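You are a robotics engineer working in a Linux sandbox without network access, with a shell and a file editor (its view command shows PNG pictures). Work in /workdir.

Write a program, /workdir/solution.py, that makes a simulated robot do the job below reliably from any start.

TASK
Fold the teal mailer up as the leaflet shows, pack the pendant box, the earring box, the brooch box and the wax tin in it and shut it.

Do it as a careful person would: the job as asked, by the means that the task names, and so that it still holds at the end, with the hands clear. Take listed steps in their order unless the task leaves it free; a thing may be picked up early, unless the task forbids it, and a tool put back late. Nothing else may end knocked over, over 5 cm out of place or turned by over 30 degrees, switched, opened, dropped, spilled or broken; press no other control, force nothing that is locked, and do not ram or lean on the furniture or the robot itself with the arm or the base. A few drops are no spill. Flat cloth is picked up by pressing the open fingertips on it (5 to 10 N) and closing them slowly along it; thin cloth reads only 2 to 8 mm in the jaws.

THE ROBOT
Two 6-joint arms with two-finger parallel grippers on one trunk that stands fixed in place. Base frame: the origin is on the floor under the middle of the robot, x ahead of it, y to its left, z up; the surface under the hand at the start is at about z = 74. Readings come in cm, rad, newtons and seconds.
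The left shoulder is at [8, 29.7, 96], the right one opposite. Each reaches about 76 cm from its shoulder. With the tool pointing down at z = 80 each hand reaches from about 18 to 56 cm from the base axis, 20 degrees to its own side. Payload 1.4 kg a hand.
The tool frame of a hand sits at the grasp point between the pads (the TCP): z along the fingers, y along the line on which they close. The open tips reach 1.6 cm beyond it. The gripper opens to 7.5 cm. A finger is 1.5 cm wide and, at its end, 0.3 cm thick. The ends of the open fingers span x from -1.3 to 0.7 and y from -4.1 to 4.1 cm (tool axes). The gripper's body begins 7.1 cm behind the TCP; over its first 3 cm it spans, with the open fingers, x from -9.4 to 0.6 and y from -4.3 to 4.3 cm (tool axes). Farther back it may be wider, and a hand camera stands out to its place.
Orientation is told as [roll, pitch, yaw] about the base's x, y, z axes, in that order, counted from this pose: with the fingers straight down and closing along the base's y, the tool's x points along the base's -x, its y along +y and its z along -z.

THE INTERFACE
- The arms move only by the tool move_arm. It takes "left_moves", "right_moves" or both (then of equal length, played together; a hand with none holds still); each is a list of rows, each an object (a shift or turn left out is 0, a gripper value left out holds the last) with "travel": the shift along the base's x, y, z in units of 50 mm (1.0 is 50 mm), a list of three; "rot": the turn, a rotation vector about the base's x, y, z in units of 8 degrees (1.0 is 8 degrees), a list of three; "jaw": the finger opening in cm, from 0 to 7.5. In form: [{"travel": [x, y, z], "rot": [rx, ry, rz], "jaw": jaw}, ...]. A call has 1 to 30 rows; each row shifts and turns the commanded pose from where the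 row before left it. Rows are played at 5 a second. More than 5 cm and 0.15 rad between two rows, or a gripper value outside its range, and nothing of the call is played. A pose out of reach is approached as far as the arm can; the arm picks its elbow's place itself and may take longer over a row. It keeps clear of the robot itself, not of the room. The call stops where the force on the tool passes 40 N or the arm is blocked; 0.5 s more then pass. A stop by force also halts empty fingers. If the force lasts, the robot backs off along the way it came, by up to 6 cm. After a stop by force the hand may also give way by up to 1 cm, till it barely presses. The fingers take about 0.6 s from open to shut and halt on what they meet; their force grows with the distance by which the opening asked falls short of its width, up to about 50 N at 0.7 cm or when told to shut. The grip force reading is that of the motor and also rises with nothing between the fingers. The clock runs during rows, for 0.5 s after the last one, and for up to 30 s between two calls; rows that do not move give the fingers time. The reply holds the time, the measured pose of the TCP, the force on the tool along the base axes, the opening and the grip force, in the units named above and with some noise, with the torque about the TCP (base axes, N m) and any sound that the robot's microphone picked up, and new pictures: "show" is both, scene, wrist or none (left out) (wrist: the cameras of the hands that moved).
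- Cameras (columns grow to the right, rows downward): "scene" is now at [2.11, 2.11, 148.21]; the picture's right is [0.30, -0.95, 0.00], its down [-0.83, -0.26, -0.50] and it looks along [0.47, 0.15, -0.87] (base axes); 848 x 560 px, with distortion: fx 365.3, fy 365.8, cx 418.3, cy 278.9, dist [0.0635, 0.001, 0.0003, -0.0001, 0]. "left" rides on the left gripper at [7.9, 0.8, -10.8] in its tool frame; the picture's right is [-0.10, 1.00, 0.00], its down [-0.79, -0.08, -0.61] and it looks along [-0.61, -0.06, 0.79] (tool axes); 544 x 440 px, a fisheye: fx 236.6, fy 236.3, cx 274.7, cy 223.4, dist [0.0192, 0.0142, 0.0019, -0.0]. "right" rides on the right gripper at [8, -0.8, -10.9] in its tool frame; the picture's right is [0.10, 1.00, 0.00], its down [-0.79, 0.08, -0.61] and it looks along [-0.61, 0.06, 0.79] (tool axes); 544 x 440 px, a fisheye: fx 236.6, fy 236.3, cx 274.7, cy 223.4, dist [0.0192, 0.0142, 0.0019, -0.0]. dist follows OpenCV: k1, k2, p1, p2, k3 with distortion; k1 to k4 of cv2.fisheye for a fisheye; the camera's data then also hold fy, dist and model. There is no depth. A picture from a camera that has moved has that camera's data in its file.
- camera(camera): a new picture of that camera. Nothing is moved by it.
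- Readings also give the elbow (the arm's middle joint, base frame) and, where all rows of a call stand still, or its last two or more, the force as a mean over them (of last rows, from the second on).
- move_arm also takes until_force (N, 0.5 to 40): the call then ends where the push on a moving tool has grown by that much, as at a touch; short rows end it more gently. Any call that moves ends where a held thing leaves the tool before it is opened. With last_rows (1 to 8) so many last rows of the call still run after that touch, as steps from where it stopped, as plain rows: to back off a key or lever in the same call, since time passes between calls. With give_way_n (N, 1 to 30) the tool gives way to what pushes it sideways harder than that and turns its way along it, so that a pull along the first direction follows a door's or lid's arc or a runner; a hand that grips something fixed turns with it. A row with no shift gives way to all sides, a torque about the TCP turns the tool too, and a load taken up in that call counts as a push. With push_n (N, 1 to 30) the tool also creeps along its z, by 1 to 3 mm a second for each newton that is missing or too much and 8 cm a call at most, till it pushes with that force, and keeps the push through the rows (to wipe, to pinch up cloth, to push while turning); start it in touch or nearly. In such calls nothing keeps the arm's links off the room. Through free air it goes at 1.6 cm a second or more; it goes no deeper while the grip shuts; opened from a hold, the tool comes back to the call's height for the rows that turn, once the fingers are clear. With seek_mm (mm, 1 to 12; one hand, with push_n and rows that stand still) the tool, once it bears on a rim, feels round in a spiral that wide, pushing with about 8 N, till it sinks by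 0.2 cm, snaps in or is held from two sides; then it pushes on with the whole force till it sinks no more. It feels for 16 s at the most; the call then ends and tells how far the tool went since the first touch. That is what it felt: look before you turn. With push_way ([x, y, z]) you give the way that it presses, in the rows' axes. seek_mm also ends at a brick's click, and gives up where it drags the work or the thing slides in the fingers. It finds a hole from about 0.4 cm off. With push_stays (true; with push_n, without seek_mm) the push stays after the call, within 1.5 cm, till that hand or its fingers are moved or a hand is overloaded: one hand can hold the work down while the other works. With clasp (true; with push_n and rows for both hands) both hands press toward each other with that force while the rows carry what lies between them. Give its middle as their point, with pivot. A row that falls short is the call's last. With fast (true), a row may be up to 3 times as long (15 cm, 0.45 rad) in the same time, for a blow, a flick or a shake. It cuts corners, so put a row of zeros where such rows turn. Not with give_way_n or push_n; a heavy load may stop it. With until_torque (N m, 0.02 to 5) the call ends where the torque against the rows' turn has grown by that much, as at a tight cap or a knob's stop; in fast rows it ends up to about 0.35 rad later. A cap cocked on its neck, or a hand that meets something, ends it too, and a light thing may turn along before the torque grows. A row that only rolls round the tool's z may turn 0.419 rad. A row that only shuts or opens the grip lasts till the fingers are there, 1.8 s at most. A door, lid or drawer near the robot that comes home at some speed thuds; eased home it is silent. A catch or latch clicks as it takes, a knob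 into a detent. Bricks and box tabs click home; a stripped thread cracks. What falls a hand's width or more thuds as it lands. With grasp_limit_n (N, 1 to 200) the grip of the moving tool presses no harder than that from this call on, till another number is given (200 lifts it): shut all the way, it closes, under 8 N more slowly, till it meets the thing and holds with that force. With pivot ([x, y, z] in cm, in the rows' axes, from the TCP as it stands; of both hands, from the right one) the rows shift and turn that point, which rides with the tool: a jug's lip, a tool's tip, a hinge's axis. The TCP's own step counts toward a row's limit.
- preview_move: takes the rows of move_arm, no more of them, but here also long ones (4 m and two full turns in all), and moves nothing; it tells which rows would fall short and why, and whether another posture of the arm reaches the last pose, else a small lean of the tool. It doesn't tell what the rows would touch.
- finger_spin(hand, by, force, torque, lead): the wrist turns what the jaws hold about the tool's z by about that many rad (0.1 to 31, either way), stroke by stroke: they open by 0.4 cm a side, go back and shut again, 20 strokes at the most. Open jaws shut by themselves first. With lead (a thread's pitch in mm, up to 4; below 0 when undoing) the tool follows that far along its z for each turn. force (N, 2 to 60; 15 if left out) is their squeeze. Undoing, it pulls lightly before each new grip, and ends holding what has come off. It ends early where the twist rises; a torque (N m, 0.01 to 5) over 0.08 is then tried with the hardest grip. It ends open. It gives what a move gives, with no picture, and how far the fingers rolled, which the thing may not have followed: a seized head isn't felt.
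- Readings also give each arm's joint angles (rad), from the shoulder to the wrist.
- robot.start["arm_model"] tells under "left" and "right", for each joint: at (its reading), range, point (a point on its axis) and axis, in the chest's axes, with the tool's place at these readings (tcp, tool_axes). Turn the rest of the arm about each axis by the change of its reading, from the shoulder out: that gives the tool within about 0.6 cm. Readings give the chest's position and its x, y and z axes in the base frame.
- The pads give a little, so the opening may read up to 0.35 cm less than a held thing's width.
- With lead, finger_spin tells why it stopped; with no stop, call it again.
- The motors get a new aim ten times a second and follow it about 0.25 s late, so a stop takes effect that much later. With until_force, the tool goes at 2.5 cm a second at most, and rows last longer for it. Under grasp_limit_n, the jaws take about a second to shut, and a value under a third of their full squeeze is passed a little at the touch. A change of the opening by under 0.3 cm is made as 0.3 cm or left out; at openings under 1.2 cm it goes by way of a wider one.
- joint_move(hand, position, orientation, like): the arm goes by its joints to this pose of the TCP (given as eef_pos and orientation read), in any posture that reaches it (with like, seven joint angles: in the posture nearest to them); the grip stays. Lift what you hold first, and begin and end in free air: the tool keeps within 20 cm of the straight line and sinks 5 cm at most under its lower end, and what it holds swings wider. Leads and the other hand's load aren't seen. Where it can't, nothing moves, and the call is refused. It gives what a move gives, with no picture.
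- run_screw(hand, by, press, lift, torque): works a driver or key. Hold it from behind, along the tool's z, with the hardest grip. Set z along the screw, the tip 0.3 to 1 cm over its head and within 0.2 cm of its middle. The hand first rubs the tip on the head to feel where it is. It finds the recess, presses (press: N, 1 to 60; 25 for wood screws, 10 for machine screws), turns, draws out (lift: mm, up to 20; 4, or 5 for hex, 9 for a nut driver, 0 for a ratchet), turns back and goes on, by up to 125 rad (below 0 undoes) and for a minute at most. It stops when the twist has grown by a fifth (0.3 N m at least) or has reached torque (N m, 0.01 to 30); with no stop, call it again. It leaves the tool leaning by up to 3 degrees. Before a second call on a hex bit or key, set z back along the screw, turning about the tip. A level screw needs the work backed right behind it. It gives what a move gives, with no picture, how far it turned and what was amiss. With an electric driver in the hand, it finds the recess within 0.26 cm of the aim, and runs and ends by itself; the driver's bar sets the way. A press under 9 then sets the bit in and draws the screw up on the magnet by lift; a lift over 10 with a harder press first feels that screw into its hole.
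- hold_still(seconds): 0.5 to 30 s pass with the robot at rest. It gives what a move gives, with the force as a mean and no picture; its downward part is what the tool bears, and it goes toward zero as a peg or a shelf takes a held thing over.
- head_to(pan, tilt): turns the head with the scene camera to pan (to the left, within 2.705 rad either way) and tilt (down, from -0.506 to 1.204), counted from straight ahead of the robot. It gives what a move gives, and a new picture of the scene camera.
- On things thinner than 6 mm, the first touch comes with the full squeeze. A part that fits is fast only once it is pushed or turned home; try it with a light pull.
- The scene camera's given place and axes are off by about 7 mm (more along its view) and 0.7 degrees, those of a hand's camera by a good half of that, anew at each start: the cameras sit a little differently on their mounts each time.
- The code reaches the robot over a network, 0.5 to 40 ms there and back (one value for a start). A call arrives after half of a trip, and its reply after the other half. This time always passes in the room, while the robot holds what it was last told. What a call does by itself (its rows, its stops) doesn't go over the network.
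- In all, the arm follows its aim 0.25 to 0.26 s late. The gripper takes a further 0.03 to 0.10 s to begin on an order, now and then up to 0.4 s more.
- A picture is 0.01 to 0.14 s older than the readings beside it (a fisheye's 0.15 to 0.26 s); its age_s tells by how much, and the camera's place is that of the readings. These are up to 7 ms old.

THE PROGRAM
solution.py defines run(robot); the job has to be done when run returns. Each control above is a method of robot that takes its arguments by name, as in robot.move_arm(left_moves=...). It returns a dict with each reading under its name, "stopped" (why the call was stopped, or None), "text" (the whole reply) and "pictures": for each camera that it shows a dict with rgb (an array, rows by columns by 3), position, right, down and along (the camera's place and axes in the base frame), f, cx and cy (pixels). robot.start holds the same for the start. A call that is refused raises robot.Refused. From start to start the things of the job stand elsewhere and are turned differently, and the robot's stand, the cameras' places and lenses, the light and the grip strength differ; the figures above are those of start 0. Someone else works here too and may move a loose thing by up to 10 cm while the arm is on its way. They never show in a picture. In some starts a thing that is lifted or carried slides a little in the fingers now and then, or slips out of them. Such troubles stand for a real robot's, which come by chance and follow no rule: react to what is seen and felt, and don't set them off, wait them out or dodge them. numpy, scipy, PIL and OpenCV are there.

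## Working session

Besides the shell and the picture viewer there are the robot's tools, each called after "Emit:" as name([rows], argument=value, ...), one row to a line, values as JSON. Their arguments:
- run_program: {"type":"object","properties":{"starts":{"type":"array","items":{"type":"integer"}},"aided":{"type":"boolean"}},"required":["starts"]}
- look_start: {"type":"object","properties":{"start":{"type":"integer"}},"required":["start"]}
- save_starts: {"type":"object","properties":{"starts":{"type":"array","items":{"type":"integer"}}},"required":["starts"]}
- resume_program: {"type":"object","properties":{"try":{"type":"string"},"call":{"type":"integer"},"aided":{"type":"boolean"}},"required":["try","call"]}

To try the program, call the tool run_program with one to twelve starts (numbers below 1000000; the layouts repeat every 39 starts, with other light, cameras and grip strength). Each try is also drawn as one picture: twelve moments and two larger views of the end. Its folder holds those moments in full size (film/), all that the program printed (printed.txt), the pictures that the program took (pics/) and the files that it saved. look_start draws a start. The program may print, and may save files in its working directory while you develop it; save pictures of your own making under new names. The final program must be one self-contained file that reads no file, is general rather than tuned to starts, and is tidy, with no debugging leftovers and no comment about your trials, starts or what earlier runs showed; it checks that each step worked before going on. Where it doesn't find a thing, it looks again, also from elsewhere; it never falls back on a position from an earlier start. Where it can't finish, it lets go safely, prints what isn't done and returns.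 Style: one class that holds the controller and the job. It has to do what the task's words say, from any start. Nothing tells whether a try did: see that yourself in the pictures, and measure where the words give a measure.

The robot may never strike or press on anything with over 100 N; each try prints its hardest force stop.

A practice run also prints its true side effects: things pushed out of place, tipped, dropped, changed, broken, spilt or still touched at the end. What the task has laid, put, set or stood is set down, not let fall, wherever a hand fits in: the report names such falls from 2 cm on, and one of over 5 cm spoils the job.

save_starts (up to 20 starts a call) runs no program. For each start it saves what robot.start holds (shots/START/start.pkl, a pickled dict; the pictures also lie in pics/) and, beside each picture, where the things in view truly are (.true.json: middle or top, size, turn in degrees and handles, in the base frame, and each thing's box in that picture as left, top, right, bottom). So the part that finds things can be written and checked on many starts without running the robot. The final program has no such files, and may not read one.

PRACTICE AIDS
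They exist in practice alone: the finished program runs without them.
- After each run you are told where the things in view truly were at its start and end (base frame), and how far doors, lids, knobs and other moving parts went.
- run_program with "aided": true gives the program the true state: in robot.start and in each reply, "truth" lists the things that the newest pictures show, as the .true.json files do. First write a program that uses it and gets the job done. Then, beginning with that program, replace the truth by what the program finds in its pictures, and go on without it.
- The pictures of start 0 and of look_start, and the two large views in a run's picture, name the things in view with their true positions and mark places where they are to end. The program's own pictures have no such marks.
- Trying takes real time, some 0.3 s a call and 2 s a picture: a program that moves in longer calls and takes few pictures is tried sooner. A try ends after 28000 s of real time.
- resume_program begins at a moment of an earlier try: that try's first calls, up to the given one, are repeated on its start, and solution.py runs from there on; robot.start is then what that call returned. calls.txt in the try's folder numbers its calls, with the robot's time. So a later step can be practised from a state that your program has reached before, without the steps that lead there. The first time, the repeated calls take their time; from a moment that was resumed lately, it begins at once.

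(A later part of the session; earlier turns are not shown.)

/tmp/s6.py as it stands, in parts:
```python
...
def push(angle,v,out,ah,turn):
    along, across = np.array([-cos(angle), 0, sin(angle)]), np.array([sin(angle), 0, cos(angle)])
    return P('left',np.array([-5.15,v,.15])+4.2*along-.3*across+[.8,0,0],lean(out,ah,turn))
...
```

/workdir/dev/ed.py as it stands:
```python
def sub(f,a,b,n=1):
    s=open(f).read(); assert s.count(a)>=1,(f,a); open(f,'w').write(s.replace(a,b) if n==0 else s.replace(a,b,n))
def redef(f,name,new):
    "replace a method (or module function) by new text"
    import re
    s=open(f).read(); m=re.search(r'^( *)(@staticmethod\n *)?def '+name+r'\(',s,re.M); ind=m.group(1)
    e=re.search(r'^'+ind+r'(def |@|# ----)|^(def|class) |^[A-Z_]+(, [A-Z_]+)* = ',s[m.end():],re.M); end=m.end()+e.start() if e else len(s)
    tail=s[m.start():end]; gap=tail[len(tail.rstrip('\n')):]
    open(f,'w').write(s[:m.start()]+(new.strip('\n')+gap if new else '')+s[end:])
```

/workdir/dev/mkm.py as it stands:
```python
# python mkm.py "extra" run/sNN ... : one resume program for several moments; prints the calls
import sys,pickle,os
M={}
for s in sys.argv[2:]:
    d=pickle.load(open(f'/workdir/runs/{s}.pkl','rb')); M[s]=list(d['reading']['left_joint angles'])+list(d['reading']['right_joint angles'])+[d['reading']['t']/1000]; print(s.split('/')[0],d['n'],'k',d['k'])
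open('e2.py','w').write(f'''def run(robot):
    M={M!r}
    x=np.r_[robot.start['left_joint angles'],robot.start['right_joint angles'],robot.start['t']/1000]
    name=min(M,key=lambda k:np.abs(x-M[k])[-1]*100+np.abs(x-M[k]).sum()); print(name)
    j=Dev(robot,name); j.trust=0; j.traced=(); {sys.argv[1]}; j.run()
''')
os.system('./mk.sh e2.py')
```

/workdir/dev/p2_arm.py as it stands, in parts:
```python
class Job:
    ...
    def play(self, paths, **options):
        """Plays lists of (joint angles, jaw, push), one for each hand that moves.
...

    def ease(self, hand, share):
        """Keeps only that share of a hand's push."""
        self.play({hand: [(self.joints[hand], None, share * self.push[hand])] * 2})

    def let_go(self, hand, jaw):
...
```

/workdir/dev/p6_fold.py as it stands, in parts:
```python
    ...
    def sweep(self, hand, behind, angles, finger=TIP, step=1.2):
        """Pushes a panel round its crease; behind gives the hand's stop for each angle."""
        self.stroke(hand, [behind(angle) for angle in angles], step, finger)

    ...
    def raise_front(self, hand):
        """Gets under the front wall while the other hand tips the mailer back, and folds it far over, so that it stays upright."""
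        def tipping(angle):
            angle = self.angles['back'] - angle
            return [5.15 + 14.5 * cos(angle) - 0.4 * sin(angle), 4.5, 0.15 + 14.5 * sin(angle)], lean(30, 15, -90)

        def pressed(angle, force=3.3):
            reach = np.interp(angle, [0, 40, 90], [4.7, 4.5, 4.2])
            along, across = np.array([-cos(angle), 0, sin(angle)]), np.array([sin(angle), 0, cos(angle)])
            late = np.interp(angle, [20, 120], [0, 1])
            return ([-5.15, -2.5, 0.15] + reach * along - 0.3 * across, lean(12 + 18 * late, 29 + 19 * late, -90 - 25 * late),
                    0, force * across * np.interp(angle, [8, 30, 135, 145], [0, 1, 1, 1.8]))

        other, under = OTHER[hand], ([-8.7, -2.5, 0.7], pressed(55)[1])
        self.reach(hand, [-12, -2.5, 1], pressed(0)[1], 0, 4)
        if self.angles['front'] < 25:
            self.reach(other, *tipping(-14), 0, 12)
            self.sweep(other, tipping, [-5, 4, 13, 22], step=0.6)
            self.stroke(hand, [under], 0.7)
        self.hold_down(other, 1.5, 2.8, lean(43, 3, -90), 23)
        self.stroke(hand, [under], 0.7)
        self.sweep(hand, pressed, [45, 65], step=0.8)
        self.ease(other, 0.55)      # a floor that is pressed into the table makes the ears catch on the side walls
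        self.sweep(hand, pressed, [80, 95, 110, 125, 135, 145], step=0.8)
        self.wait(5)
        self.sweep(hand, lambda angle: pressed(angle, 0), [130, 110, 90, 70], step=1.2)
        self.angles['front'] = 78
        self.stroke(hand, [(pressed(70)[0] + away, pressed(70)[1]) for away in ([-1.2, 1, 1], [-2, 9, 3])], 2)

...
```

```bash
cd /workdir/dev; cat p7_pack.py p8_shut.py p9_main.py
```

```text
    # ---- moving the things ----

    @staticmethod
    def span(name, turn):
        """A thing's width between jaws that head that far off its long side."""
        length, width, _ = THINGS[name]
        return length if abs(sin(turn)) > 0.7 else width

    @staticmethod
    def clasp(spot, grip, height, jaw=None):
        """The pose with the jaws across a thing at a spot, with that thing so far off the table.

        A grip is the hand's heading from the thing's long side, its pitch, and how far the fingertips stay before the middle.
        """
        turn, pitch, before = grip
        rot, origin = frame(np.add(spot, [0, 0, turn]))
        axes = rot @ lean(0, pitch)
        return origin + rot @ [-before, 0, height + 0.4] - axes @ lowest(axes), axes, jaw, FREE

    def can_grip(self, hand, name, spot, grip, bend=0.55):
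        obstacles = np.vstack([self.obstacles(name), self.raised(self.place)])
        return all(self.can_reach(hand, self.clasp(spot, grip, height, self.span(name, grip[0]) + 2), obstacles, 0.6, bend)
                   for height in (0, 3))

    def packing_grip(self, name, spot):
        """The hand and the grip with which a thing can go from a spot straight into its slot, or None."""
        hand = 'left' if spot[1] > 0 else 'right'
        for turn in np.array([0, -30, 30]) - spot[2] if name == 'wax tin' else (90, -90):
            grip = (turn, *SLOTS[name][2:])
            if cos(spot[2] + turn) > 0.5 and self.can_grip(hand, name, spot, grip):
                return hand, grip
        return None

    def elbow_room(self):
        """The outline of the table's part that the mailer and the hands still need."""
        goal = self.goal()
        way = wrap(goal - self.place)
        points = [card_points(self.angles, self.place + k * way) for k in np.linspace(0, 1, 6)]
        wide = 18 if all(map(self.stands, SIDE)) else 23
        points += [grid(x + np.array([-8, 8]), y + np.array([-wide, wide])).reshape(-1, 3) for x, y, _ in (goal, BENCH)]
        return cv2.convexHull(np.vstack(points)[:, :2].astype(np.float32))

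    def is_ready(self, name, spot, room, margin=3.0):
        """Whether a thing at a spot is out of the way, and handy for packing."""
        return (spot[0] < 55 and cv2.pointPolygonTest(room, tuple(map(float, spot[:2])), True) < -margin
                and self.packing_grip(name, spot) is not None)

    def free_spots(self, name, hand):
        """Spots on the hand's side where a thing would be ready, and would leave the others so; the handiest first."""
        room, was = self.elbow_room(), self.things[name]
        others = [other for other, spot in self.things.items() if other != name and self.is_ready(other, spot, room)]
        best = (BENCH[0] + 2.5 * SLOTS[name][0], 31)
        for x, y in sorted(product(range(28, 54, 2), range(27, 47, 2)), key=lambda point: np.hypot(*np.subtract(point, best))):
            spot = np.array([x, y * SIDE[hand], 90.0])
            if x > self.table[0] + 4.5 and all(np.hypot(*(spot - at)[:2]) > 8.5 for other, at in self.things.items() if other != name):
                self.things[name] = spot
                fits = self.is_ready(name, spot, room, 5) and all(self.is_ready(other, self.things[other], room) for other in others)
                self.things[name] = was
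                if fits:
                    yield spot

    def pick(self, hand, name, grip):
        """Looks at a thing from close by, takes it and lifts it a little."""
        was, width = self.things[name], self.span(name, grip[0])
        over = self.above(hand, *self.clasp(was, grip, 0)[:2], 8)[0]
        self.travel(hand, (*over[:2], min(7.5, width + 2.2), FREE), 8)
        self.wait(0.5)
        spot = self.find_thing(self.snap(hand), name, was, 3)
        if spot is None or np.hypot(*(spot - was)[:2]) > 1.5:
            if not self.is_doubted(was, 1):
                self.doubted.append(was)
                raise Trouble(f'the {name} is not where it was')
            spot = was.copy()
        spot[2] = was[2] if name == 'wax tin' else was[2] + (spot[2] - was[2] + 45) % 90 - 45
        self.follow(hand, [self.clasp(spot, grip, 3)], 1.5)
        self.follow(hand, [self.clasp(spot, grip, 0)], 0.8)
        self.follow(hand, [self.clasp(spot, grip, 0, 0)] * 6, grasp_limit_n=18)
        if abs(self.reading[f'{hand}_finger_gap'] - width) > 0.7:
            raise Trouble(f'the jaws missed the {name}')
        self.load = hand, self.clasp(spot, grip, 0)
        self.follow(hand, [self.clasp(spot, grip, 3.3)])

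    def set_down(self, hand, name, spot, grip, floor=0.0):
        self.follow(hand, [self.clasp(spot, grip, floor - 0.05)], 0.8)
        self.load, self.things[name] = None, spot
        jaw = self.reading[f'{hand}_finger_gap'] + 0.9
        self.follow(hand, [self.clasp(spot, grip, floor, jaw)] * 3 + [self.clasp(spot, grip, 3)], 1.2, grasp_limit_n=200)

    def is_open(self, start, goal):
        """Whether a thing can be carried low from one spot to another, past the mailer's walls."""
        walls = self.raised(self.place)
        gaps = cKDTree(walls[walls[:, 2] > TABLE + 2, :2]).query(np.linspace(start, goal, 20)[:, :2])[0]
        return gaps.min() > min(gaps[0], 7) - 0.3

    def ways_aside(self, name):
        """Hands and grips that can take a thing to a spot where it is ready for packing, and those spots."""
        spot = self.things[name]
        for hand in sorted(SIDE, key=lambda hand: -SIDE[hand] * spot[1]):
            away = spot[:2] - self.arm[hand]['point'][0][:2]
            ahead = np.degrees(np.arctan2(away[1], away[0])) - spot[2]
            turns = (ahead + np.array([0, -30, 30, -60, 60, -90, 90]) if name == 'wax tin'
                     else sorted((0, 90, 180, 270), key=lambda turn: -cos(turn - ahead)))
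            short = 0.3 if name == 'wax tin' else 1.2       # a round thing is squeezed out of jaws that stay short of its middle
            choices = product(((0.9, 0), (0.7, 0.75 * short), (0.5, short), (0.33, short)), (0, -10, 10, -20, 20), turns, (20, 30, 10, 38, 0, 44, 48, 51, -15, -30))
            grips = list(islice((grip for (bend, before), twist, turn, pitch in choices
                                 if self.can_grip(hand, name, spot, grip := (turn + twist, pitch, before), bend)), 6))
            goals = islice((goal for goal in self.free_spots(name, hand) if self.is_open(spot, goal)), 6)
            for goal, grip, swing in product(goals, grips, (0, -35, 35, 180, 145, 215)):
                goal = np.r_[goal[:2], swing - grip[0] if name == 'wax tin' else swing + 90]
                if (abs(wrap(goal[2] - spot[2])) < 140 and abs(wrap(goal[2] + grip[0])) < 95
                        and self.packing_grip(name, goal) and self.can_grip(hand, name, goal, grip)):
                    yield name, hand, grip, goal

    def set_aside(self, name, hand, grip, goal):
        self.pick(hand, name, grip)
        self.follow(hand, [self.clasp(goal, grip, 3.3)], 2)
        self.set_down(hand, name, goal, grip)

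    def pack(self, name):
        """Carries a thing over the side wall and sets it down in its slot."""
        if not self.packing_grip(name, self.things[name]):
            raise Trouble(f'no hand gets at the {name}')
        hand, grip = self.packing_grip(name, self.things[name])
        self.pick(hand, name, grip)
        u, v = SLOTS[name][:2]
        rot, origin = frame(self.place)
        gate, over, slot = (np.r_[(origin + rot @ [*point, 0])[:2], self.place[2] - grip[0]]
                            for point in ((-3, 20 * SIDE[hand]), (u - 0.6, v), (u, v)))
        self.follow(hand, [self.clasp(at, grip, height) for at, height in ((gate, 3.3), (gate, 8), (over, 8), (slot, 4))], 2)
        self.set_down(hand, name, slot, grip, CARD)
        self.follow(hand, [self.clasp(over, grip, 7), self.clasp(gate, grip, 7)], 2)

    # ---- shutting ----

    def fold_wing(self, hand):
        """Folds a wing of the lid far in, so that it will enter the side wall. A low push spares the lid's own crease."""
        def pressed(angle, force=(0, 0, 0), reach=3.1):
            along, across = np.array([0, cos(angle), sin(angle)]), np.array([0, -sin(angle), cos(angle)])
            late = np.interp(angle, [30, 120], [0, 1])
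            return (rot @ ([14 + 0.9 * late, 7.72, 0.15] + reach * along - 0.3 * across) + shift,
                    lean(55 - 5 * late, 10 + 14 * late, 75 - 20 * late), 0, force)

        rot, shift = fold(self.angles)['lid']
        self.hold_side(OTHER[hand])
        self.reach(hand, *pressed(-15, reach=7.5)[:3], 9)
        self.sweep(hand, pressed, [-25, 0], step=0.8)
        push = np.zeros(3)
        for angle in (15, 28, 40, 50, 62, 76, 92, 110):     # the soft wrist falls behind, and has to catch up as it goes
            self.stroke(hand, [pressed(angle, push)], 0.8)
            push = np.clip(push + 2.5 * (pressed(angle)[0] - self.where(hand)), -6, 6)
        self.stroke(hand, [pressed(130, push / 2), pressed(155, [1, -0.6, 0])], 0.8)
        self.wait(5)
        self.sweep(hand, pressed, [120, 100, 65])
        self.angles[f'{hand} wing'] = 85
        self.stroke(hand, [(pressed(65)[0] + [0, 5, 1], pressed(65)[1])], 2)

    def bend_tuck(self, hand):
        """Clamps the tuck flap and turns it forward on the upright lid."""
        def clamped(angle, jaw=0, down=0, spare=1.7, lid=0):
            along = np.array([-sin(lid), 0, cos(lid)])
            point = [5.15, 1, 5.46] + 9.96 * along + spare * np.array([-sin(angle), 0, cos(angle)])
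            return point, ry(-angle) @ lean(30, 0, -90), jaw, -down * along

        lid = self.angles['lid'] + self.angles['back'] - 90
        self.pin_ridge(OTHER[hand])
        self.reach(hand, *clamped(lid + 10, 5, 0, 6.5, lid)[:3], 22)
        self.stroke(hand, [clamped(lid + 5, 5, lid=lid)], 1.2)
        self.stroke(hand, [clamped(lid + 5, lid=lid)] * 6, grasp_limit_n=25)
        self.sweep(hand, lambda angle: clamped(angle, 0, 3, lid=-angle / 20), [20, 40, 60, 80])
        self.wait(4)
        self.sweep(hand, clamped, [65, 48])
        self.stroke(hand, [clamped(48, 3)] * 3 + [clamped(48, 3, 0, 6.5)], 1.5, grasp_limit_n=200)
        self.angles['tuck'] = 45

    def close_lid(self, hand):
        """Pinches the corner between the lid and the tuck flap, and brings the flap in behind the front wall.

        A blunt corner would slip out of the jaws and take the mailer with it, so they squeeze it to a sharp one.
        """
        def cornered(lid, pitch, depth=2.0, gap=2.1, down=0, behind=0):
            along, across = np.array([-sin(lid), 0, cos(lid)]), np.array([-cos(lid), 0, -sin(lid)])
            point = [5.15, 2, 5.46] + (9.96 - depth) * along - (0.15 + behind) * across
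            return self.to_base(hand, point, ry(-pitch) @ lean(30, 0, -90), gap, [0, 0, -down], [0.7, gap / 2, 1.6])

        start = self.angles['lid']
        pitch = 3 + 0.75 * start
        if start < 15:
            self.pin_ridge(OTHER[hand])
        self.travel(hand, cornered(start, pitch, -4.5, 3.4, behind=1.2), 22)
        for depth in (-2, -1, 0, 1, 2):
            self.follow(hand, [cornered(start, pitch, depth, 3.4, np.interp(depth, [-2, 0], [0, 2.5]), 1.2)], 0.6)
        self.follow(hand, [cornered(start, pitch, 2, 2.7, 3, 0.5)] * 2 + [cornered(start + 3, pitch, down=3)] * 3)
        self.park(OTHER[hand])
        for lid in (15, 30, 45, 58, 65, 72):
            if lid > start + 3:
                self.angles.update(lid=lid, tuck=90)
                self.follow(hand, [cornered(lid, 0.8 * lid, down=2)], 0.7)
        for stop in ((73, 50, 1.8, 2.5), (74, 35, 1.6, 2.8), (75, 15, 1.6, 3.2), (76, 15, 1.6, 5)):
            self.follow(hand, [cornered(*stop, down=1.5)], 0.7)
        for lid, down in ((82, 2), (90, 3), (92, 6)):
            self.angles['lid'] = lid
            self.follow(hand, [cornered(lid, 12, 1.6, 5, down)], 0.5)
        self.wait(30)

    def press_lid(self, hand):
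        """Holds the lid down until its crease has settled, since only friction keeps it shut."""
        def pressing(lid, down):
            point = [5.15 - 8.3 * sin(lid) + 0.15 * cos(lid), 1, 5.46 + 8.3 * cos(lid) + 0.15 * sin(lid)]
            return point, lean(20, 10, -90), 0, [0, 0, -down]

        self.reach(hand, *pressing(self.angles['lid'] - 15, 0)[:3], 12)
        self.stroke(hand, [pressing(85, 1), pressing(91, 5)], 0.5)
        self.angles.update(lid=90, tuck=90)
        self.wait(30)

    # ---- the job ----

    def first_steps(self):
        """The steps that raise the back and the front wall."""
        angles, lifter = self.angles, max(SIDE, key=self.lid_room(self.place).get)
        if angles['back'] < 12:
            lifter = self.prised or lifter
            prised = angles[f'{lifter} wing'] > 8 and self.tries['prise up a wing'] > self.tries['lift the lid']
            yield 'prise up a wing', prised, 8, lambda: self.prise(lifter)
        start = max(0, angles['back'] - 14)
        yield 'lift the lid', angles['back'] > 30, 5, lambda: self.raise_back(lifter, start, 86, 44)
        yield 'raise the back wall', angles['back'] > 62, 4, lambda: self.raise_back(lifter, start, 154, 78)
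        upright = 62 if self.tries['raise the front wall'] > 2 or self.tries['fold the left back ear in'] else 74
        yield 'raise the front wall', angles['front'] > upright, 6, lambda: self.raise_front('left')

    def steps(self):
        """The steps in their order: what is to be done, whether it is, how often it may be tried, and how."""
        angles = self.angles
        if not self.packed:
            yield 'find the things', len(self.things) == len(THINGS), 6, self.search
            room = self.elbow_room()
            astray = [name for name, spot in self.things.items() if not (self.inside(spot) or self.is_ready(name, spot, room))]
            move = next((move for name in astray for move in self.ways_aside(name)), None)
            yield 'lay the things ready', move is None, 16, lambda: self.set_aside(*move)
        if angles['front'] < 60:
            yield 'push the mailer into place', self.lies_well(), 60, self.shove
        if not any(angles[f'{hand} outer'] > 27 for hand in SIDE):
            yield from self.first_steps()
        if angles['lid'] < 25:
            yield 'draw the mailer into place', self.lies_well(), 25, self.drag
        if all(angles[f'{hand} outer'] < 22 or self.stands(hand) for hand in SIDE):
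            for hand, wall in product(SIDE, ('back', 'front')):
                ear = f'{hand} {wall} ear'
                enough = 74 if self.tries[f'fold the {ear} in'] < 3 else 68
                yield f'fold the {ear} in', self.stands(hand) or angles[ear] > enough, 7, lambda: self.fold_ear(hand, wall)
        for hand in self.prised, OTHER[self.prised]:    # once the back wall is upright, the bent wing is in its side's way
            lift, crease, roll = f'lift the {hand} wall', f'crease the {hand} wall', f'roll the {hand} wall in'
            bent = angles[f'{hand} top'] + angles[f'{hand} inner'] > 40
            yield lift, angles[f'{hand} outer'] > (18 if bent else 27), 4, lambda: self.lift_side(hand)
            yield crease, self.stands(hand) or bent and self.tries[crease] > self.tries[roll], 6, lambda: self.crease_side(hand)
            yield roll, self.stands(hand), 5, lambda: self.roll_side(hand)
            yield f'press the {hand} tab home', hand in self.pressed, 4, lambda: self.press_ridge(hand)
        self.boxed, angles['front'], angles['back'] = True, 90, 90
        if not self.packed:
            for name in SLOTS:
                yield f'pack the {name}', self.inside(self.things[name]), 5, lambda: self.pack(name)
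            self.packed = True
        if angles['lid'] < 25:
            for hand in SIDE:
                yield f'fold the {hand} wing in', angles[f'{hand} wing'] > 75, 5, lambda: self.fold_wing(hand)
            yield 'bend the tuck flap', angles['tuck'] > 35, 4, lambda: self.bend_tuck('left')
        yield 'shut the lid', angles['lid'] > 65, 4, lambda: self.close_lid('left')
        yield 'press the lid down', angles['back'] + angles['lid'] > 177, 4, lambda: self.press_lid('left')

    def withdraw(self):
        """Puts back what is still carried, lets go and parks the hands."""
        hands = [self.mover, OTHER[self.mover]]
        for _ in range(4):
            try:
                if self.load:
                    self.travel(*self.load, 7)
                    self.load = None
                for hand in hands:
                    self.park(hand)
                return
            except Trouble:
                with suppress(Trouble):
                    self.make_way(self.mover)
                hands.reverse()
        raise Trouble('the hands cannot get clear')

    def set_up(self):
        """Finds the flat mailer, the flaws of the arms and the cameras, and the free part of the table."""
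        for pan, tilt in ((0, 1.05), (0, 1.05), (0.25, 0.95), (-0.25, 0.95)):
            self.reading = self.robot.head_to(pan=pan, tilt=tilt)
            self.withdraw()
            if self.calibrate():
                self.survey(self.snap())
                return self.look()
        raise Trouble('it is not in sight')

    def attempt(self, what, action):
        """Tries a step once, and looks at what has come of it."""
        self.round = self.tries[what]
        self.tries[what] += 1
        try:
            action()
        except Trouble as trouble:
            print(f'While trying to {what}: {trouble}.')
        self.withdraw()
        self.look()

    def run(self):
        what = 'find the flat mailer'
        try:
            if self.table is None:
                self.set_up()
            while step := next((step for step in self.steps() if not step[1]), None):
                what, _, limit, action = step
                if self.tries[what] >= limit:
                    raise Trouble(f'{limit} tries have failed')
                self.attempt(what, action)
        except Trouble as trouble:
            print(f'Not done: {what}, and all that follows it ({trouble}).')
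            with suppress(Trouble):
                self.withdraw()
        else:
            print('The mailer is folded, packed and shut.')


def run(robot):
    Job(robot).run()
```

```bash
cd /workdir/dev; cat lg.sh tr.sh; for r in 109_start134 110_start149 111_start145; do echo == $r; cat ../runs/$r/printed.txt | head -5; ./lg.sh $r | cut -c1-220; ./tr.sh $r 1 40 | cut -c1-200 | tail -34; done
```

```text
#!/bin/bash
# compact log:  ./lg.sh 073_start56 [from]
python - "$@" <<'P'
import sys,re
L=open(f'/workdir/runs/{sys.argv[1]}/log.txt').read(); a=int(sys.argv[2]) if len(sys.argv)>2 else 0; b=int(sys.argv[3]) if len(sys.argv)>3 else 999
for blk in re.split(r'\n(?=\d+ [a-z])',L):
    k=re.match(r'\d+',blk); k=int(k[0]) if k else 0
    if not a<=k<=b: continue
    s=' '.join(blk.split()); s=re.sub(r',? (pend|earr|broo|wax) +\[[^\]]*\]','',s); s=re.sub(r'\| BAD \|','|',s); s=re.sub(r' cpu \d+| t\d+|the |mailer into place|\|','',s); s=re.sub(r'seat_tab heard: click \[.*?\] \[.*?\]','click',s)
    s=re.sub(r'err \[[^\]]*\] ','',s) if '-e' not in sys.argv else s
    print(re.sub(r' +',' ',s.replace('[ ','['))[:260])
P
#!/bin/bash
# ./tr.sh run from [to]
python - "$@" <<'P'
import sys,re
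L=open(f'/workdir/runs/{sys.argv[1]}/trace.txt').read(); a=int(sys.argv[2]) if len(sys.argv)>2 else 0; b=int(sys.argv[3]) if len(sys.argv)>3 else (a or 999)
for blk in re.split(r'\n(?=\d+ [a-z])',L):
    k=re.match(r'\d+',blk); k=int(k[0]) if k else 0
    if a<=k<=b:
        for l in blk.split('\n'):
            l=re.sub(r' +',' ',l).replace('-0.0','0').replace('.0,',',').replace('-0,','0,'); l=re.sub(r'g0.0/\d+ ','',l); l=re.sub(r' cpu \d+|err \[[^\]]*\] ','',l); l=re.sub(r'=(-?\d+)\.\d',r'=\1',l); print(l[:135])
P
== 109_start134
108_start134/s15
Not done: push the mailer into place, and all that follows it (stop here).
16 raise front wall [239] P[44. 0.5 -7. ] front=27 back=69? Lwing=5? fit 0.026
16 raise the front wall
 208 travel l -11.9,-2.7,1.0 e0.1,-0.2,0.0 F-1,1,2 back=76
 210 travel r 5.3,4.7,14.7 e0,0.2,0.1 F-1,0,1 lid=3 Rwing=15
 212 raise_ r 13.7,4.6,11.7 e-0.1,0.1,0.2 F-1,0,1 back=70 41.0 -0.6 -5.0
 214 raise_ l -8.7,-2.5,0.8 e0,0,0.1 F-1,-1,1 
 216 travel r 1.5,2.5,1.6 e-0.1,0.1,0.1 F0,0,2 back=68
 218 bear r 1.7,2.5,0.6 e0.1,0.1,-0.1 F0,-1,11 front=8
 220 bear r 1.5,2.7,0.1 e-0.1,0.3,-0.6 F-1,0,17 front=18
 222 raise_ l -9,-2.4,0.6 e-0.3,0.1,-0.1 F-1,1,1 o 1.5,2.7,0.0 F0,0,16 
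 224 raise_ l -7.5,-2.2,3.8 e-0.3,0.3,-0.2 F-6,-2,-3 o 1.5,2.7,0.0 F-1,-1,17 front=51
 226 ease r 1.7,2.6,0.3 e0.1,0.1,-0.4 F1,0,7 o -7.4,-2.3,3.9 F-3,0,-2 
 228 raise_ l -2.7,-1.6,1.2 e-0.8,0.9,-1.6 F-4,2,-2 o 2.5,2.9,0.2 F2,1,5 front=56 back=72 43.9 -0.7 -9.0
 231 raise_ l -6.9,-2.4,4.1 e0,0.1,0.0 F-1,3,0 o 2.3,2.9,0.3 F1,-1,8 front=28
 233 raise_ l -8.8,6.5,7.0 e0.1,0,-0.1 F1,-1,-1 o 2.3,2.9,0.3 F3,-1,8 
 [239] t498 P[44. 0.5 -7. ] | front=27 back=69? Lwing=5? | BAD pend [-0.5 0.7 0.1], earr [1.3 0.3 0.5], broo [1.3 0.1 0.3], wax [-0.7 0

== 110_start149
108_start149/s11
Not done: push the mailer into place, and all that follows it (stop here).
12 raise front wall [226] P[44.4 0.6 -7.1] front=34 back=70? fit 0.022
12 raise the front wall
 195 travel l -12.1,-2.4,1.2 e-0.1,0.1,0.2 F0,0,1 back=76
 197 travel r 4.9,4.5,14.7 e0,0,0.0 F0,0,0 lid=3 Lwing=17
 199 raise_ r 13.5,4.6,11.9 e0.1,0.1,0.1 F-3,-1,0 back=70 42.7 -0.4 -4.0
 201 raise_ l -8.8,-2.5,0.8 e-0.1,0,0.1 F0,0,0 
 203 travel r 1.6,2.6,1.6 e0,0.2,0.0 F-1,0,2 back=68
 205 bear r 1.7,2.6,0.6 e0.1,0.1,-0.1 F-2,-2,12 front=9
 207 bear r 1.4,2.8,0.1 e-0.1,0.4,-0.6 F0,-1,18 front=16
 209 raise_ l -9.2,-2.4,0.5 e-0.5,0.1,-0.2 F-1,0,-0 o 1.4,2.8,0.1 F0,-1,18 
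 211 raise_ l -7.4,-2.3,4.0 e-0.2,0.2,0 F-2,-2,-3 o 1.4,2.8,0.1 F0,0,16 front=54
 213 ease r 1.6,2.6,0.3 e0.1,0.2,-0.4 F0,0,8 o -7.4,-2.2,4.0 F-3,-1,-3 
 215 raise_ l -3.1,-1.5,1.2 e-1.3,1,-1.6 F-4,3,-2 o 2.5,2.9,0.4 F3,1,5 back=70 45.3 -0.5 -8.0
 218 raise_ l -6.9,-2.4,4.3 e0,0.1,0.2 F1,1,-0 o 2.4,2.9,0.3 F3,-1,8 front=37
 220 raise_ l -9.1,6.6,7.2 e-0.2,0.1,0.1 F1,-2,-2 o 2.4,2.9,0.3 F3,-1,7 
 [226] t417 P[44.4 0.6 -7.1] | front=34 back=70? | BAD earr [1.2 0.1 0.8], broo [ 1.1 -0.1 0.2] | fit 0.022

== 111_start145
108_start145/s13
Not done: push the mailer into place, and all that follows it (stop here).
14 raise front wall [226] P[44.8 -0.7 -4.6] front=27 back=68? Lwing=18? fit 0.021
14 raise the front wall
 195 travel l -12,-2.6,0.9 e0,-0.1,-0.1 F0,1,1 back=76
 197 travel r 4.9,4.5,14.8 e-0.1,0,0.2 F-2,-2,0 lid=3 Lwing=16
 199 raise_ r 13.6,4.6,11.9 e0.1,0.1,0.1 F-3,0,1 back=70 43.1 -0.8 4.0
 201 raise_ l -8.8,-2.6,0.5 e-0.1,-0.1,-0.2 F-1,1,2 
 203 travel r 1.7,2.5,1.7 e0.1,0.1,0.2 F-1,0,1 
 205 bear r 1.6,2.7,0.6 e0,0.2,-0.1 F0,0,8 front=7 back=69
 207 bear r 1.1,2.9,-0.1 e-0.5,0.4,-0.7 F1,1,18 front=14
 209 raise_ l -8.9,-2.6,0.4 e-0.2,-0.1,-0.3 F-1,0,1 o 1.1,2.8,-0.1 F2,1,17 
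 211 raise_ l -7.4,-2.4,3.6 e-0.1,0.1,-0.4 F-2,-3,-4 o 1.1,2.9,-0.1 F2,0,15 front=50
 213 ease r 1.5,2.8,0.2 e-0.1,0.4,-0.5 F0,0,6 o -7.4,-2.4,3.6 F-2,-2,-3 
 215 raise_ l -2.7,-1.4,1.0 e-0.8,1.1,-1.8 F-6,2,0 o 2.2,3.2,0.1 F2,1,5 front=54 back=70 46.1 -0.9 -5.0
 218 raise_ l -6.9,-2.5,3.8 e0,0,-0.3 F0,1,-0 o 2,3.3,0.0 F2,-1,8 front=28
 220 raise_ l -9,6.5,6.8 e-0.1,0,-0.3 F0,-2,-1 o 2,3.3,0.0 F2,-1,8 
 [226] t469 P[44.8 -0.7 -4.6] | front=27 back=68? Lwing=18? | fit 0.021
```

```bash
cd /workdir/dev; ./tr.sh 108_start134 16 18 | cut -c1-150; ./tr.sh 108_start149 12 14| cut -c1-150; ./tr.sh 108_start118 1 40 | grep -A16 'raise the front' | cut -c1-150; for r in ../runs/108_*; do echo $r $(grep -c 'raise the front wall' $r/log.txt) $(grep -A1 'raise the front wall' $r/log.txt | grep -c TROUBLE); done
```

```text
16 raise the front wall
 208 travel l -11.9,-2.7,1.0 e0.1,-0.2,0.0 F-1,0,2 back=76
 210 travel r 5.3,4.6,14.8 e0,0.1,0.1 F0,0,1 lid=3 Rwing=15
 212 raise_ r 13.8,4.6,11.7 e0,0.1,0.1 F-3,-1,0 back=70 41.0 -0.6 -5.0
 214 raise_ l -8.7,-2.6,0.9 e0,-0.1,0.2 F0,-1,1 
 216 travel r 1.5,2.6,1.6 e-0.1,0.2,0.1 F0,0,2 back=68
 218 bear r 1.7,2.5,0.6 e0.1,0,-0.1 F1,1,7 front=7
 220 bear r 1.4,2.9,-0.2 e-0.2,0.5,-0.9 F-1,0,20 front=19
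 222 raise_ l -9,-2.5,0.6 e-0.3,0,-0.1 F-1,1,1 o 1.4,2.9,-0.2 F0,0,19 
 [223] sweep stopped in row 15 (right hand): the force on the tool passed its limit at 40 N (the readings are from after the stop); the
 224 raise_ l -2.2,-2.5,2.8 e0,0,0.0 F-2,0,1 front=119 42.4 -0.6 -4.0
 TROUBLE a move was cut short (stopped in row 15 (right hand): the force on the tool passed its limit at 40 N (the read raise_front:110
 [230] t496 P[43.5 0.4 -3. ] | front=65? back=70? lid=2? | BAD pend [-0.6 0.6 0.2], earr [1.3 0.3 0.4], broo [1.4 0. 0.9], wax [-0.6 0.
17 raise the front wall #1
 232 travel l -12,-2.6,1.2 e0,-0.1,0.2 F0,-1,2 front=67 43.1 -0.7 -5.0
 234 travel r 1.7,2.5,1.6 e0.1,0.1,0.0 F-2,0,0 
 236 bear r 1.3,2.9,0.3 e-0.3,0.5,-0.4 F-2,-1,9 
 238 bear r 1,3.2,-0.1 e-0.6,0.7,-0.8 F0,-3,23 
 240 raise_ l -8.7,-2.6,0.9 e0,-0.1,0.2 F0,0,3 o 1,3.2,-0.1 F-2,-4,24 
 242 raise_ l -2,-2.4,3.1 e-0.1,0.1,0.3 F-10,2,10 o 1.1,3.1,-0.1 F-2,-4,24 front=141 LfrontE=-11 RfrontE=-11
 245 raise_ l -7,-2.4,4.2 e-0.1,0.1,0.1 F1,-1,-2 o 1.1,3.1,-0.1 F-2,-3,23 front=83 LfrontE=-6 RfrontE=-6
 247 raise_ l -8.9,6.5,7.3 e0,0,0.2 F2,-2,-1 o 1.1,3.1,-0.1 F-1,-3,22 
 [253] t544 P[43.6 0.5 -3. ] | front=82? LfrontE=-7 RfrontE=-7 | BAD LfrontE 6/-7, RfrontE 6/-7, pend [-0.6 0.7 -0.2], earr [1.3 0.3 1.
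18 draw the mailer into place
 254 travel l -5.6,2.9,4.0 e0,-0.1,0.4 g3.0/0 F0,0,1 
 255 hold_f l -5.7,2.9,3.8 e-0.1,0,0.3 g0.3/31 F0,0,-0 
 256 drag l -5.3,2.9,3.9 e0.3,0,0.3 g0.3/31 F3,-2,0 42.1 -1.0 -2.0
 257 let_go l -5.7,3,3.7 e-0.1,0.1,0.2 g7.5/0 F1,-1,-1 
 [262] t563 P[42.5 0.1 -0.4] | | BAD LfrontE 1/-7, RfrontE 2/-7, pend [-0.5 0.6 0.5], earr [1.4 0.3 0.2], broo [1.4 0. 1.4] | fit 0.037
12 raise the front wall
 195 travel l -12.1,-2.4,1.1 e-0.1,0.1,0.1 F0,2,2 back=76
 197 travel r 4.8,4.5,14.7 e0,0,0.0 F0,0,0 lid=3 Lwing=17
 199 raise_ r 13.5,4.6,11.9 e0.1,0.1,0.1 F-3,-1,-0 back=70 42.8 -0.4 -4.0
 201 raise_ l -8.8,-2.4,0.9 e-0.1,0.1,0.2 F0,0,2 
 203 travel r 1.6,2.6,1.6 e0,0.2,0.1 F0,-1,1 
 205 bear r 1.7,2.6,0.6 e0.1,0.1,-0.1 F-1,-2,13 front=9 back=68
 207 bear r 1.4,2.8,0.2 e-0.1,0.4,-0.5 F1,0,17 front=14
 209 raise_ l -9.3,-2.3,0.5 e-0.6,0.2,-0.2 F-1,1,0 o 1.4,2.8,0.2 F1,1,17 
 [210] sweep stopped in row 15 (right hand): the force on the tool passed its limit at 40 N (the readings are from after the stop); the
 211 raise_ l -2.2,-2.4,3.0 e0,0,0 F0,-1,0 front=88 45.6 -0.5 -1.0
 TROUBLE a move was cut short (stopped in row 15 (right hand): the force on the tool passed its limit at 40 N (the read raise_front:110
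 [217] t415 P[45.6 0.5 0.2] | front=65? back=71? lid=1? Rwing=3? | BAD earr [1.1 0.1 1. ], broo [ 1.1 -0.1 -0. ] | fit 0.027
13 raise the front wall #1
 219 travel l -12.3,-2.5,1.1 e-0.3,0,0.1 F0,1,0 front=67 45.9 -0.5 -1.0
 221 travel r 1.5,2.6,1.7 e-0.1,0.2,0.2 F-3,-2,2 
 223 bear r 1.2,2.8,0.4 e-0.3,0.4,-0.3 F1,-1,9 
 225 bear r 0.7,3.1,-0.2 e-0.8,0.7,-0.9 F0,-1,22 
 227 raise_ l -9,-2.4,0.8 e-0.3,0.1,0.1 F-2,1,1 o 0.7,3.1,-0.2 F0,0,21 
 229 raise_ l -2.3,-2.3,3.0 e-0.4,0.2,0.2 F-10,2,10 o 0.8,3,-0.2 F-2,-1,22 front=141 LfrontE=-11 RfrontE=-11
 232 raise_ l -7.2,-2.4,4.2 e-0.2,0.1,0.1 F0,0,-1 o 0.8,3,-0.1 F0,-1,22 front=82 LfrontE=-5 RfrontE=-5
 234 raise_ l -9.2,6.5,7.1 e-0.3,0,-0.1 F2,-2,-0 o 0.8,3,-0.1 F0,-2,20 
 [240] t464 P[45.5 0.5 0.1] | front=81? LfrontE=-5 RfrontE=-5 Rwing=0 | BAD LfrontE 0/-5, RfrontE 1/-5, earr [1.2 0.1 0.7], broo [ 1.1 
14 draw the mailer into place
 241 travel l -5.8,3,3.7 e-0.2,0,0.2 g3.0/0 F0,0,1 
 242 hold_f l -5.9,2.9,3.7 e-0.2,-0.1,0.1 g0.3/29 F1,1,0 
 243 drag l -5.8,2.8,3.7 e-0.1,-0.1,0.2 g0.3/29 F1,-2,0 42.6 -0.9 -1.0
 244 let_go l -5.9,2.9,3.7 e-0.2,0,0.1 g7.5/0 F0,-1,-0 
 [249] t484 P[42.1 0.1 0.7] | | BAD LfrontE 0/-5, RfrontE 0/-5, earr [1.1 0.1 1.3], broo [ 1.1 -0.1 0.7] | fit 0.028
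9 raise the front wall
 159 travel l -12.1,-2.6,1.1 e-0.1,-0.1,0.1 F0,0,0 back=77
 161 travel r 4.3,4.7,14.8 e-0.1,0.2,0.1 F-3,-1,-1 lid=2 Lwing=17
 163 raise_ r 13.1,4.6,12.3 e0,0.1,0.2 F-3,0,0 back=70
 165 raise_ l -8.8,-2.7,0.7 e-0.1,-0.2,0.0 F0,0,0 
 167 travel r 1.6,2.6,1.9 e0.1,0.1,0.3 F0,-1,1 
 169 bear r 1.8,2.6,0.7 e0.2,0.1,0.0 F-1,-1,10 front=8 41.6 -0.7 0.0
 171 bear r 1.5,2.8,0.1 e-0.1,0.4,-0.6 F0,0,19 front=20 back=68
 173 raise_ l -9.2,-2.6,0.4 e-0.5,-0.1,-0.3 F-1,1,0 o 1.5,2.8,0.1 F-1,0,19 
 175 raise_ l -2.2,-2.4,2.5 e-0.3,0.1,-0.3 F-12,3,11 o 1.5,2.8,0.1 F-1,-1,19 front=139 LfrontE=-8 RfrontE=-8
 178 raise_ l -6.9,-2.5,4.1 e0,0,0 F0,-1,-2 o 1.5,2.8,0.1 F-1,0,19 front=82 LfrontE=-0 RfrontE=-0
 180 raise_ l -8.8,6.4,7.0 e0.1,-0.1,-0.1 F1,-1,-1 o 1.5,2.8,0.1 F0,-1,18 
 [186] t357 P[42.5 -0.3 0.7] | front=81? back=69? | fit 0.016
10 fold the left back ear in
 188 travel r -0.1,2.9,1.6 e0,0.1,0.0 F0,1,2 
 190 bear r -0.3,3.1,0.4 e-0.1,0.3,-0.3 F-1,1,4 
 192 bear r -0.6,3.4,0.0 e-0.5,0.5,-0.6 F-1,-1,21 
../runs/108_start118 1 0
../runs/108_start122 1 0
../runs/108_start126 1 0
../runs/108_start129 1 0
../runs/108_start134 2 0
../runs/108_start137 1 0
../runs/108_start140 1 0
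../runs/108_start143 1 0
../runs/108_start145 2 0
../runs/108_start149 2 0
../runs/108_start150 1 0
../runs/108_start155 1 0
```

```bash
cd /workdir/dev; python - <<'P'
from ed import *
sub('p6_fold.py',"""        self.sweep(hand, pressed, [45, 65], step=0.8)
        self.ease(other, 0.55)      # a floor that is pressed into the table makes the ears catch on the side walls
        self.sweep(hand, pressed, [80, 95, 110, 125, 135, 145], step=0.8)
""","""        self.scale_push(other, 0.5)     # the ears have to get past the side walls' edges, and do so only over a level floor
        self.sweep(hand, pressed, [45, 65, 80], step=0.8)
        self.scale_push(other, 2)
        self.sweep(hand, pressed, [95, 110, 125, 135, 145], step=0.8)
""")
sub('p2_arm.py','''    def ease(self, hand, share):
        """Keeps only that share of a hand's push."""
        self.play({hand: [(self.joints[hand], None, share * self.push[hand])] * 2})
''','''    def scale_push(self, hand, factor):
        self.play({hand: [(self.joints[hand], None, k * self.push[hand]) for k in np.linspace(1, factor, 4)[1:]]})
''')
P
python mkm.py "j.traced=('front wall',); j.stop_at=j.k+1" 108_start134/s15 108_start149/s11 108_start145/s13
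```

```text
108_start134 206 k 15
108_start149 193 k 11
108_start145 193 k 13
```

Emit:
resume_program(try="108_start134", call=206, aided=true)

```text
start 134: the program ran to its end; ended at 500 s after 35 calls; force stops 0; side effects: none; picture: runs/112_start134/film.png
truly, at the start (base frame, cm): teal mailer middle [28.9, 11.1, 74.1], turned -119.0 degrees; pendant box middle [22.5, 32.2, 74.9], turned 115.0 degrees; teal mailer inside top [29.2, 10.9, 74.3], turned -119.0 degrees; earring box middle [42.9, -29.2, 74.9], turned -37.0 degrees; brooch box middle [32.9, -21.6, 74.9], turned 106.0 degrees; wax tin middle [29.9, 33.5, 74.8], turned -177.0 degrees; teal mailer left outer wall middle [34.4, 21.2, 74.1], turned to -0.0 degrees (shut 90.0, open 0.0); teal mailer left wall top middle [35.8, 23.9, 74.1], turned to -0.0 degrees (shut 90.0, open 0.0); teal mailer right back ear middle [30.5, -1.9, 74.1], turned to 0.0 degrees (shut 90.0, open 0.0); teal mailer left front ear middle [27.3, 24.2, 74.1], turned to -0.0 degrees (shut 90.0, open 0.0); teal mailer left inner wall middle [37.2, 26.4, 74.1], turned to -0.0 degrees (shut 90.0, open 0.0); teal mailer right lid wing middle [37.9, -4.7, 74.1], turned to 0.0 degrees (shut 90.0, open 0.0); teal mailer left back ear middle [40.7, 16.9, 74.1], turned to 0.0 degrees (shut 90.0, open 0.0); teal mailer right wall top middle [22.0, -1.6, 74.1], turned to -0.0 degrees (shut 90.0, open 0.0); teal mailer right outer wall middle [23.4, 1.0, 74.1], turned to -0.0 degrees (shut 90.0, open 0.0); teal mailer right inner wall middle [20.6, -4.1, 74.1], turned to -0.0 degrees (shut 90.0, open 0.0)
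truly, at the end (base frame, cm): teal mailer middle [42.8, -0.7, 74.1], turned -97.0 degrees; pendant box middle [48.4, 29.5, 74.9], turned -118.0 degrees; teal mailer inside top [43.2, -0.7, 74.3], turned -97.0 degrees; earring box middle [42.9, -29.2, 74.9], turned -37.0 degrees; brooch box middle [34.9, -31.9, 74.9], turned 88.0 degrees; wax tin middle [40.7, 33.9, 74.8], turned 173.0 degrees; teal mailer right inner wall middle [40.6, -17.9, 74.3], turned to 0.1 degrees (shut 90.0, open 0.0); teal mailer left front ear middle [37.0, 10.9, 75.5], turned to 1.1 degrees (shut 90.0, open 0.0); teal mailer left inner wall middle [45.1, 16.5, 74.2], turned to -0.0 degrees (shut 90.0, open 0.0); teal mailer right wall top middle [40.9, -15.1, 74.2], turned to -0.1 degrees (shut 90.0, open 0.0); teal mailer right front ear middle [34.2, -10.4, 75.4], turned to 0.0 degrees (shut 90.0, open 0.0); teal mailer left wall top middle [44.7, 13.7, 74.2], turned to 0.3 degrees (shut 90.0, open 0.0); teal mailer right outer wall middle [41.3, -12.1, 74.2], turned to 0.7 degrees (shut 90.0, open 0.0); teal mailer right lid wing middle [49.6, -11.2, 84.1], turned to 15.4 degrees (shut 90.0, open 0.0); teal mailer left outer wall middle [44.3, 10.7, 74.2], turned to 0.1 degrees (shut 90.0, open 0.0); teal mailer right back ear middle [47.5, -12.1, 76.5], turned to -1.1 degrees (shut 90.0, open 0.0)
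truly, parts that move: teal mailer left outer wall turns from 90 (shut) to 0 (open) degrees: -0 at the start, -0 to 0.2 on the way, 0.1 at the end; teal mailer left wall top turns from 90 (shut) to 0 (open) degrees: -0 at the start, -0 to 0.4 on the way, 0.3 at the end; teal mailer right back ear turns from 90 (shut) to 0 (open) degrees: 0 at the start, -1.1 to 0 on the way, -1.1 at the end; teal mailer left front ear turns from 90 (shut) to 0 (open) degrees: -0 at the start, -0 to 1.2 on the way, 1.1 at the end; teal mailer left inner wall turns from 90 (shut) to 0 (open) degrees: -0 at the start, -0 to -0 on the way, -0 at the end; teal mailer right lid wing turns from 90 (shut) to 0 (open) degrees: 0 at the start, 0 to 15.5 on the way, 15.4 at the end; teal mailer left back ear turns from 90 (shut) to 0 (open) degrees: 0 at the start, 0 to 0 on the way, 0 at the end; teal mailer right wall top turns from 90 (shut) to 0 (open) degrees: -0 at the start, -0.1 to -0 on the way, -0.1 at the end
108_start134/s15
Not done: raise the front wall, and all that follows it (stop here).
```

Emit:
resume_program(try="108_start149", call=193, aided=true)

```text
start 149: the program ran to its end; ended at 419 s after 35 calls; force stops 0; side effects: none; picture: runs/113_start149/film.png
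truly, at the start (base frame, cm): teal mailer middle [35.3, 8.8, 74.1], turned -117.0 degrees; pendant box middle [27.6, 31.5, 74.9], turned -25.0 degrees; teal mailer inside top [35.6, 8.6, 74.3], turned -117.0 degrees; earring box middle [47.7, -18.9, 74.9], turned 81.0 degrees; brooch box middle [39.2, -19.9, 74.9], turned 76.0 degrees; wax tin middle [55.4, 19.8, 74.8], turned 99.0 degrees; teal mailer left front ear middle [33.4, 21.8, 74.1], turned to -0.0 degrees (shut 90.0, open 0.0); teal mailer left outer wall middle [40.6, 19.0, 74.1], turned to -0.0 degrees (shut 90.0, open 0.0); teal mailer left wall top middle [41.9, 21.6, 74.1], turned to -0.0 degrees (shut 90.0, open 0.0); teal mailer left inner wall middle [43.3, 24.2, 74.1], turned to -0.0 degrees (shut 90.0, open 0.0); teal mailer front wall middle [28.4, 12.3, 74.1], turned to 0.0 degrees (shut 90.0, open 0.0); teal mailer right inner wall middle [27.3, -6.7, 74.1], turned to -0.0 degrees (shut 90.0, open 0.0); teal mailer right wall top middle [28.6, -4.1, 74.1], turned to -0.0 degrees (shut 90.0, open 0.0); teal mailer right outer wall middle [30.0, -1.5, 74.1], turned to -0.0 degrees (shut 90.0, open 0.0); teal mailer right front ear middle [23.6, 2.8, 74.1], turned to -0.0 degrees (shut 90.0, open 0.0); teal mailer right back ear middle [37.2, -4.3, 74.1], turned to 0.0 degrees (shut 90.0, open 0.0)
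truly, at the end (base frame, cm): teal mailer middle [44.2, -0.4, 74.1], turned -97.0 degrees; pendant box middle [49.2, 30.0, 74.9], turned 89.0 degrees; teal mailer inside top [44.6, -0.4, 74.3], turned -97.0 degrees; earring box middle [48.1, -31.9, 74.9], turned 88.0 degrees; brooch box middle [38.0, -31.9, 74.9], turned 94.0 degrees; wax tin middle [39.2, 34.1, 74.8], turned 109.0 degrees; teal mailer right inner wall middle [41.9, -17.6, 74.2], turned to -0.0 degrees (shut 90.0, open 0.0); teal mailer left front ear middle [38.3, 11.2, 75.4], turned to 0.1 degrees (shut 90.0, open 0.0); teal mailer left inner wall middle [46.4, 16.9, 74.2], turned to -0.0 degrees (shut 90.0, open 0.0); teal mailer right wall top middle [42.3, -14.7, 74.2], turned to 0.3 degrees (shut 90.0, open 0.0); teal mailer right front ear middle [35.6, -10.1, 75.5], turned to 1.2 degrees (shut 90.0, open 0.0); teal mailer left wall top middle [46.0, 14.0, 74.2], turned to -0.0 degrees (shut 90.0, open 0.0); teal mailer right outer wall middle [42.7, -11.8, 74.2], turned to 0.5 degrees (shut 90.0, open 0.0); teal mailer left outer wall middle [45.6, 11.0, 74.2], turned to 0.2 degrees (shut 90.0, open 0.0); teal mailer right lid wing middle [51.5, -11.0, 83.9], turned to 0.2 degrees (shut 90.0, open 0.0); teal mailer right back ear middle [48.8, -11.8, 76.5], turned to -1.1 degrees (shut 90.0, open 0.0)
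truly, parts that move: teal mailer left front ear turns from 90 (shut) to 0 (open) degrees: -0 at the start, -0 to 0.1 on the way, 0.1 at the end; teal mailer left outer wall turns from 90 (shut) to 0 (open) degrees: -0 at the start, -0 to 0.2 on the way, 0.2 at the end; teal mailer left wall top turns from 90 (shut) to 0 (open) degrees: -0 at the start, -0 to -0 on the way, -0 at the end; teal mailer left inner wall turns from 90 (shut) to 0 (open) degrees: -0 at the start, -0 to -0 on the way, -0 at the end; teal mailer front wall turns from 90 (shut) to 0 (open) degrees: 0 at the start, 0 to 57.3 on the way, 30.2 at the end; teal mailer right inner wall turns from 90 (shut) to 0 (open) degrees: -0 at the start, -0 to -0 on the way, -0 at the end; teal mailer right wall top turns from 90 (shut) to 0 (open) degrees: -0 at the start, -0 to 0.4 on the way, 0.3 at the end; teal mailer right outer wall turns from 90 (shut) to 0 (open) degrees: -0 at the start, -0 to 2.5 on the way, 0.5 at the end
108_start149/s11
Not done: push the mailer into place, and all that follows it (stop here).
```

```bash
cd /workdir/dev; for r in $(ls ../runs | tail -2); do echo == $r;  ./tr.sh $r 1 40 | cut -c1-200 | tail -12; done
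```

```text
== 112_start134
 216 travel r 1.4,2.6,1.6 e-0.1,0.2,0.0 F-3,-1,1 
 218 bear r 1.7,2.5,0.6 e0.1,0,-0.1 F-1,0,9 front=8 back=68
 220 bear r 1.4,2.8,0 e-0.1,0.4,-0.7 F0,-1,18 front=19
 222 raise_ l -9,-2.4,0.6 e-0.3,0.1,-0.1 F-1,0,0 o 1.4,2.8,0 F0,0,18 
 224 scale_ r 1.7,2.5,0.4 e0.2,0.1,-0.3 F3,1,5 front=14
 226 raise_ l -6.7,-2,3.8 e-0.5,0.5,-0.5 F-6,2,-1 o 2.6,2.4,0.8 F0,-1,10 front=26 Router=1 42.8 -0.5 -7.0
 228 scale_ r 2.4,2.8,0.1 e0.8,0.4,-0.6 F2,1,14 o -6.4,-2.1,3.9 F-2,1,-4 front=41
 230 raise_ l -3.2,-1.5,0.9 e-1.3,1,-1.9 F-5,1,1 o 2.6,3,0 F2,-1,14 front=57 43.1 -0.8 -7.0
 233 raise_ l -7,-2.3,3.9 e-0.1,0.2,-0.2 F1,-1,-2 o 2.6,3,0 F2,-1,16 front=30
 235 raise_ l -8.9,6.5,7.2 e0,0,0.1 F2,-3,-1 o 2.6,3,0 F2,-2,17 
 [241] t500 P[43.2 0.4 -5.7] | front=29 back=66? Lwing=5? | BAD pend [-0.5 0.7 0.1], earr [ 1.4 0.3 -1. ], broo [1.3 0.1 0.6], wax [-0.

== 113_start149
 203 travel r 1.6,2.6,1.6 e0,0.2,0.1 F0,0,2 
 205 bear r 1.7,2.5,0.6 e0.1,0.1,-0.1 F0,-2,12 front=9
 207 bear r 1.5,2.8,0.1 e-0.1,0.4,-0.5 F1,0,18 front=14
 209 raise_ l -9.2,-2.3,0.5 e-0.5,0.2,-0.2 F-1,0,-2 o 1.4,2.8,0.1 F1,0,17 
 211 scale_ r 1.7,2.5,0.5 e0.2,0.1,-0.2 F0,0,9 front=9
 213 raise_ l -6.8,-1.9,3.7 e-0.6,0.6,-0.6 F-6,0,1 o 2.6,2.2,1.1 F1,-1,10 front=17 Router=2 44.5 -0.3 -6.0
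 215 scale_ r 2.9,2.6,0.5 e1.4,0.2,-0.2 F2,-1,17 o -6.7,-1.9,3.7 F-6,0,-2 front=21
 217 raise_ l -3.3,-1.4,0.8 e-1.4,1.1,-2.0 F-6,0,2 o 2.9,3.1,0.0 F6,2,10 front=57 Router=0 44.8 -0.6 -7.0
 220 raise_ l -7.2,-2.4,4.2 e-0.3,0.1,0.1 F-1,1,-0 o 2.8,3.1,0.0 F4,0,14 front=30
 222 raise_ l -9,6.6,7.2 e-0.1,0.1,0.1 F1,-2,-2 o 2.8,3.1,0.1 F3,-1,13 
 [228] t419 P[43.6 0.6 -6. ] | front=29 back=67? | BAD earr [1.2 0.1 1.3], broo [ 1.1 -0.1 -0.1] | fit 0.020
```

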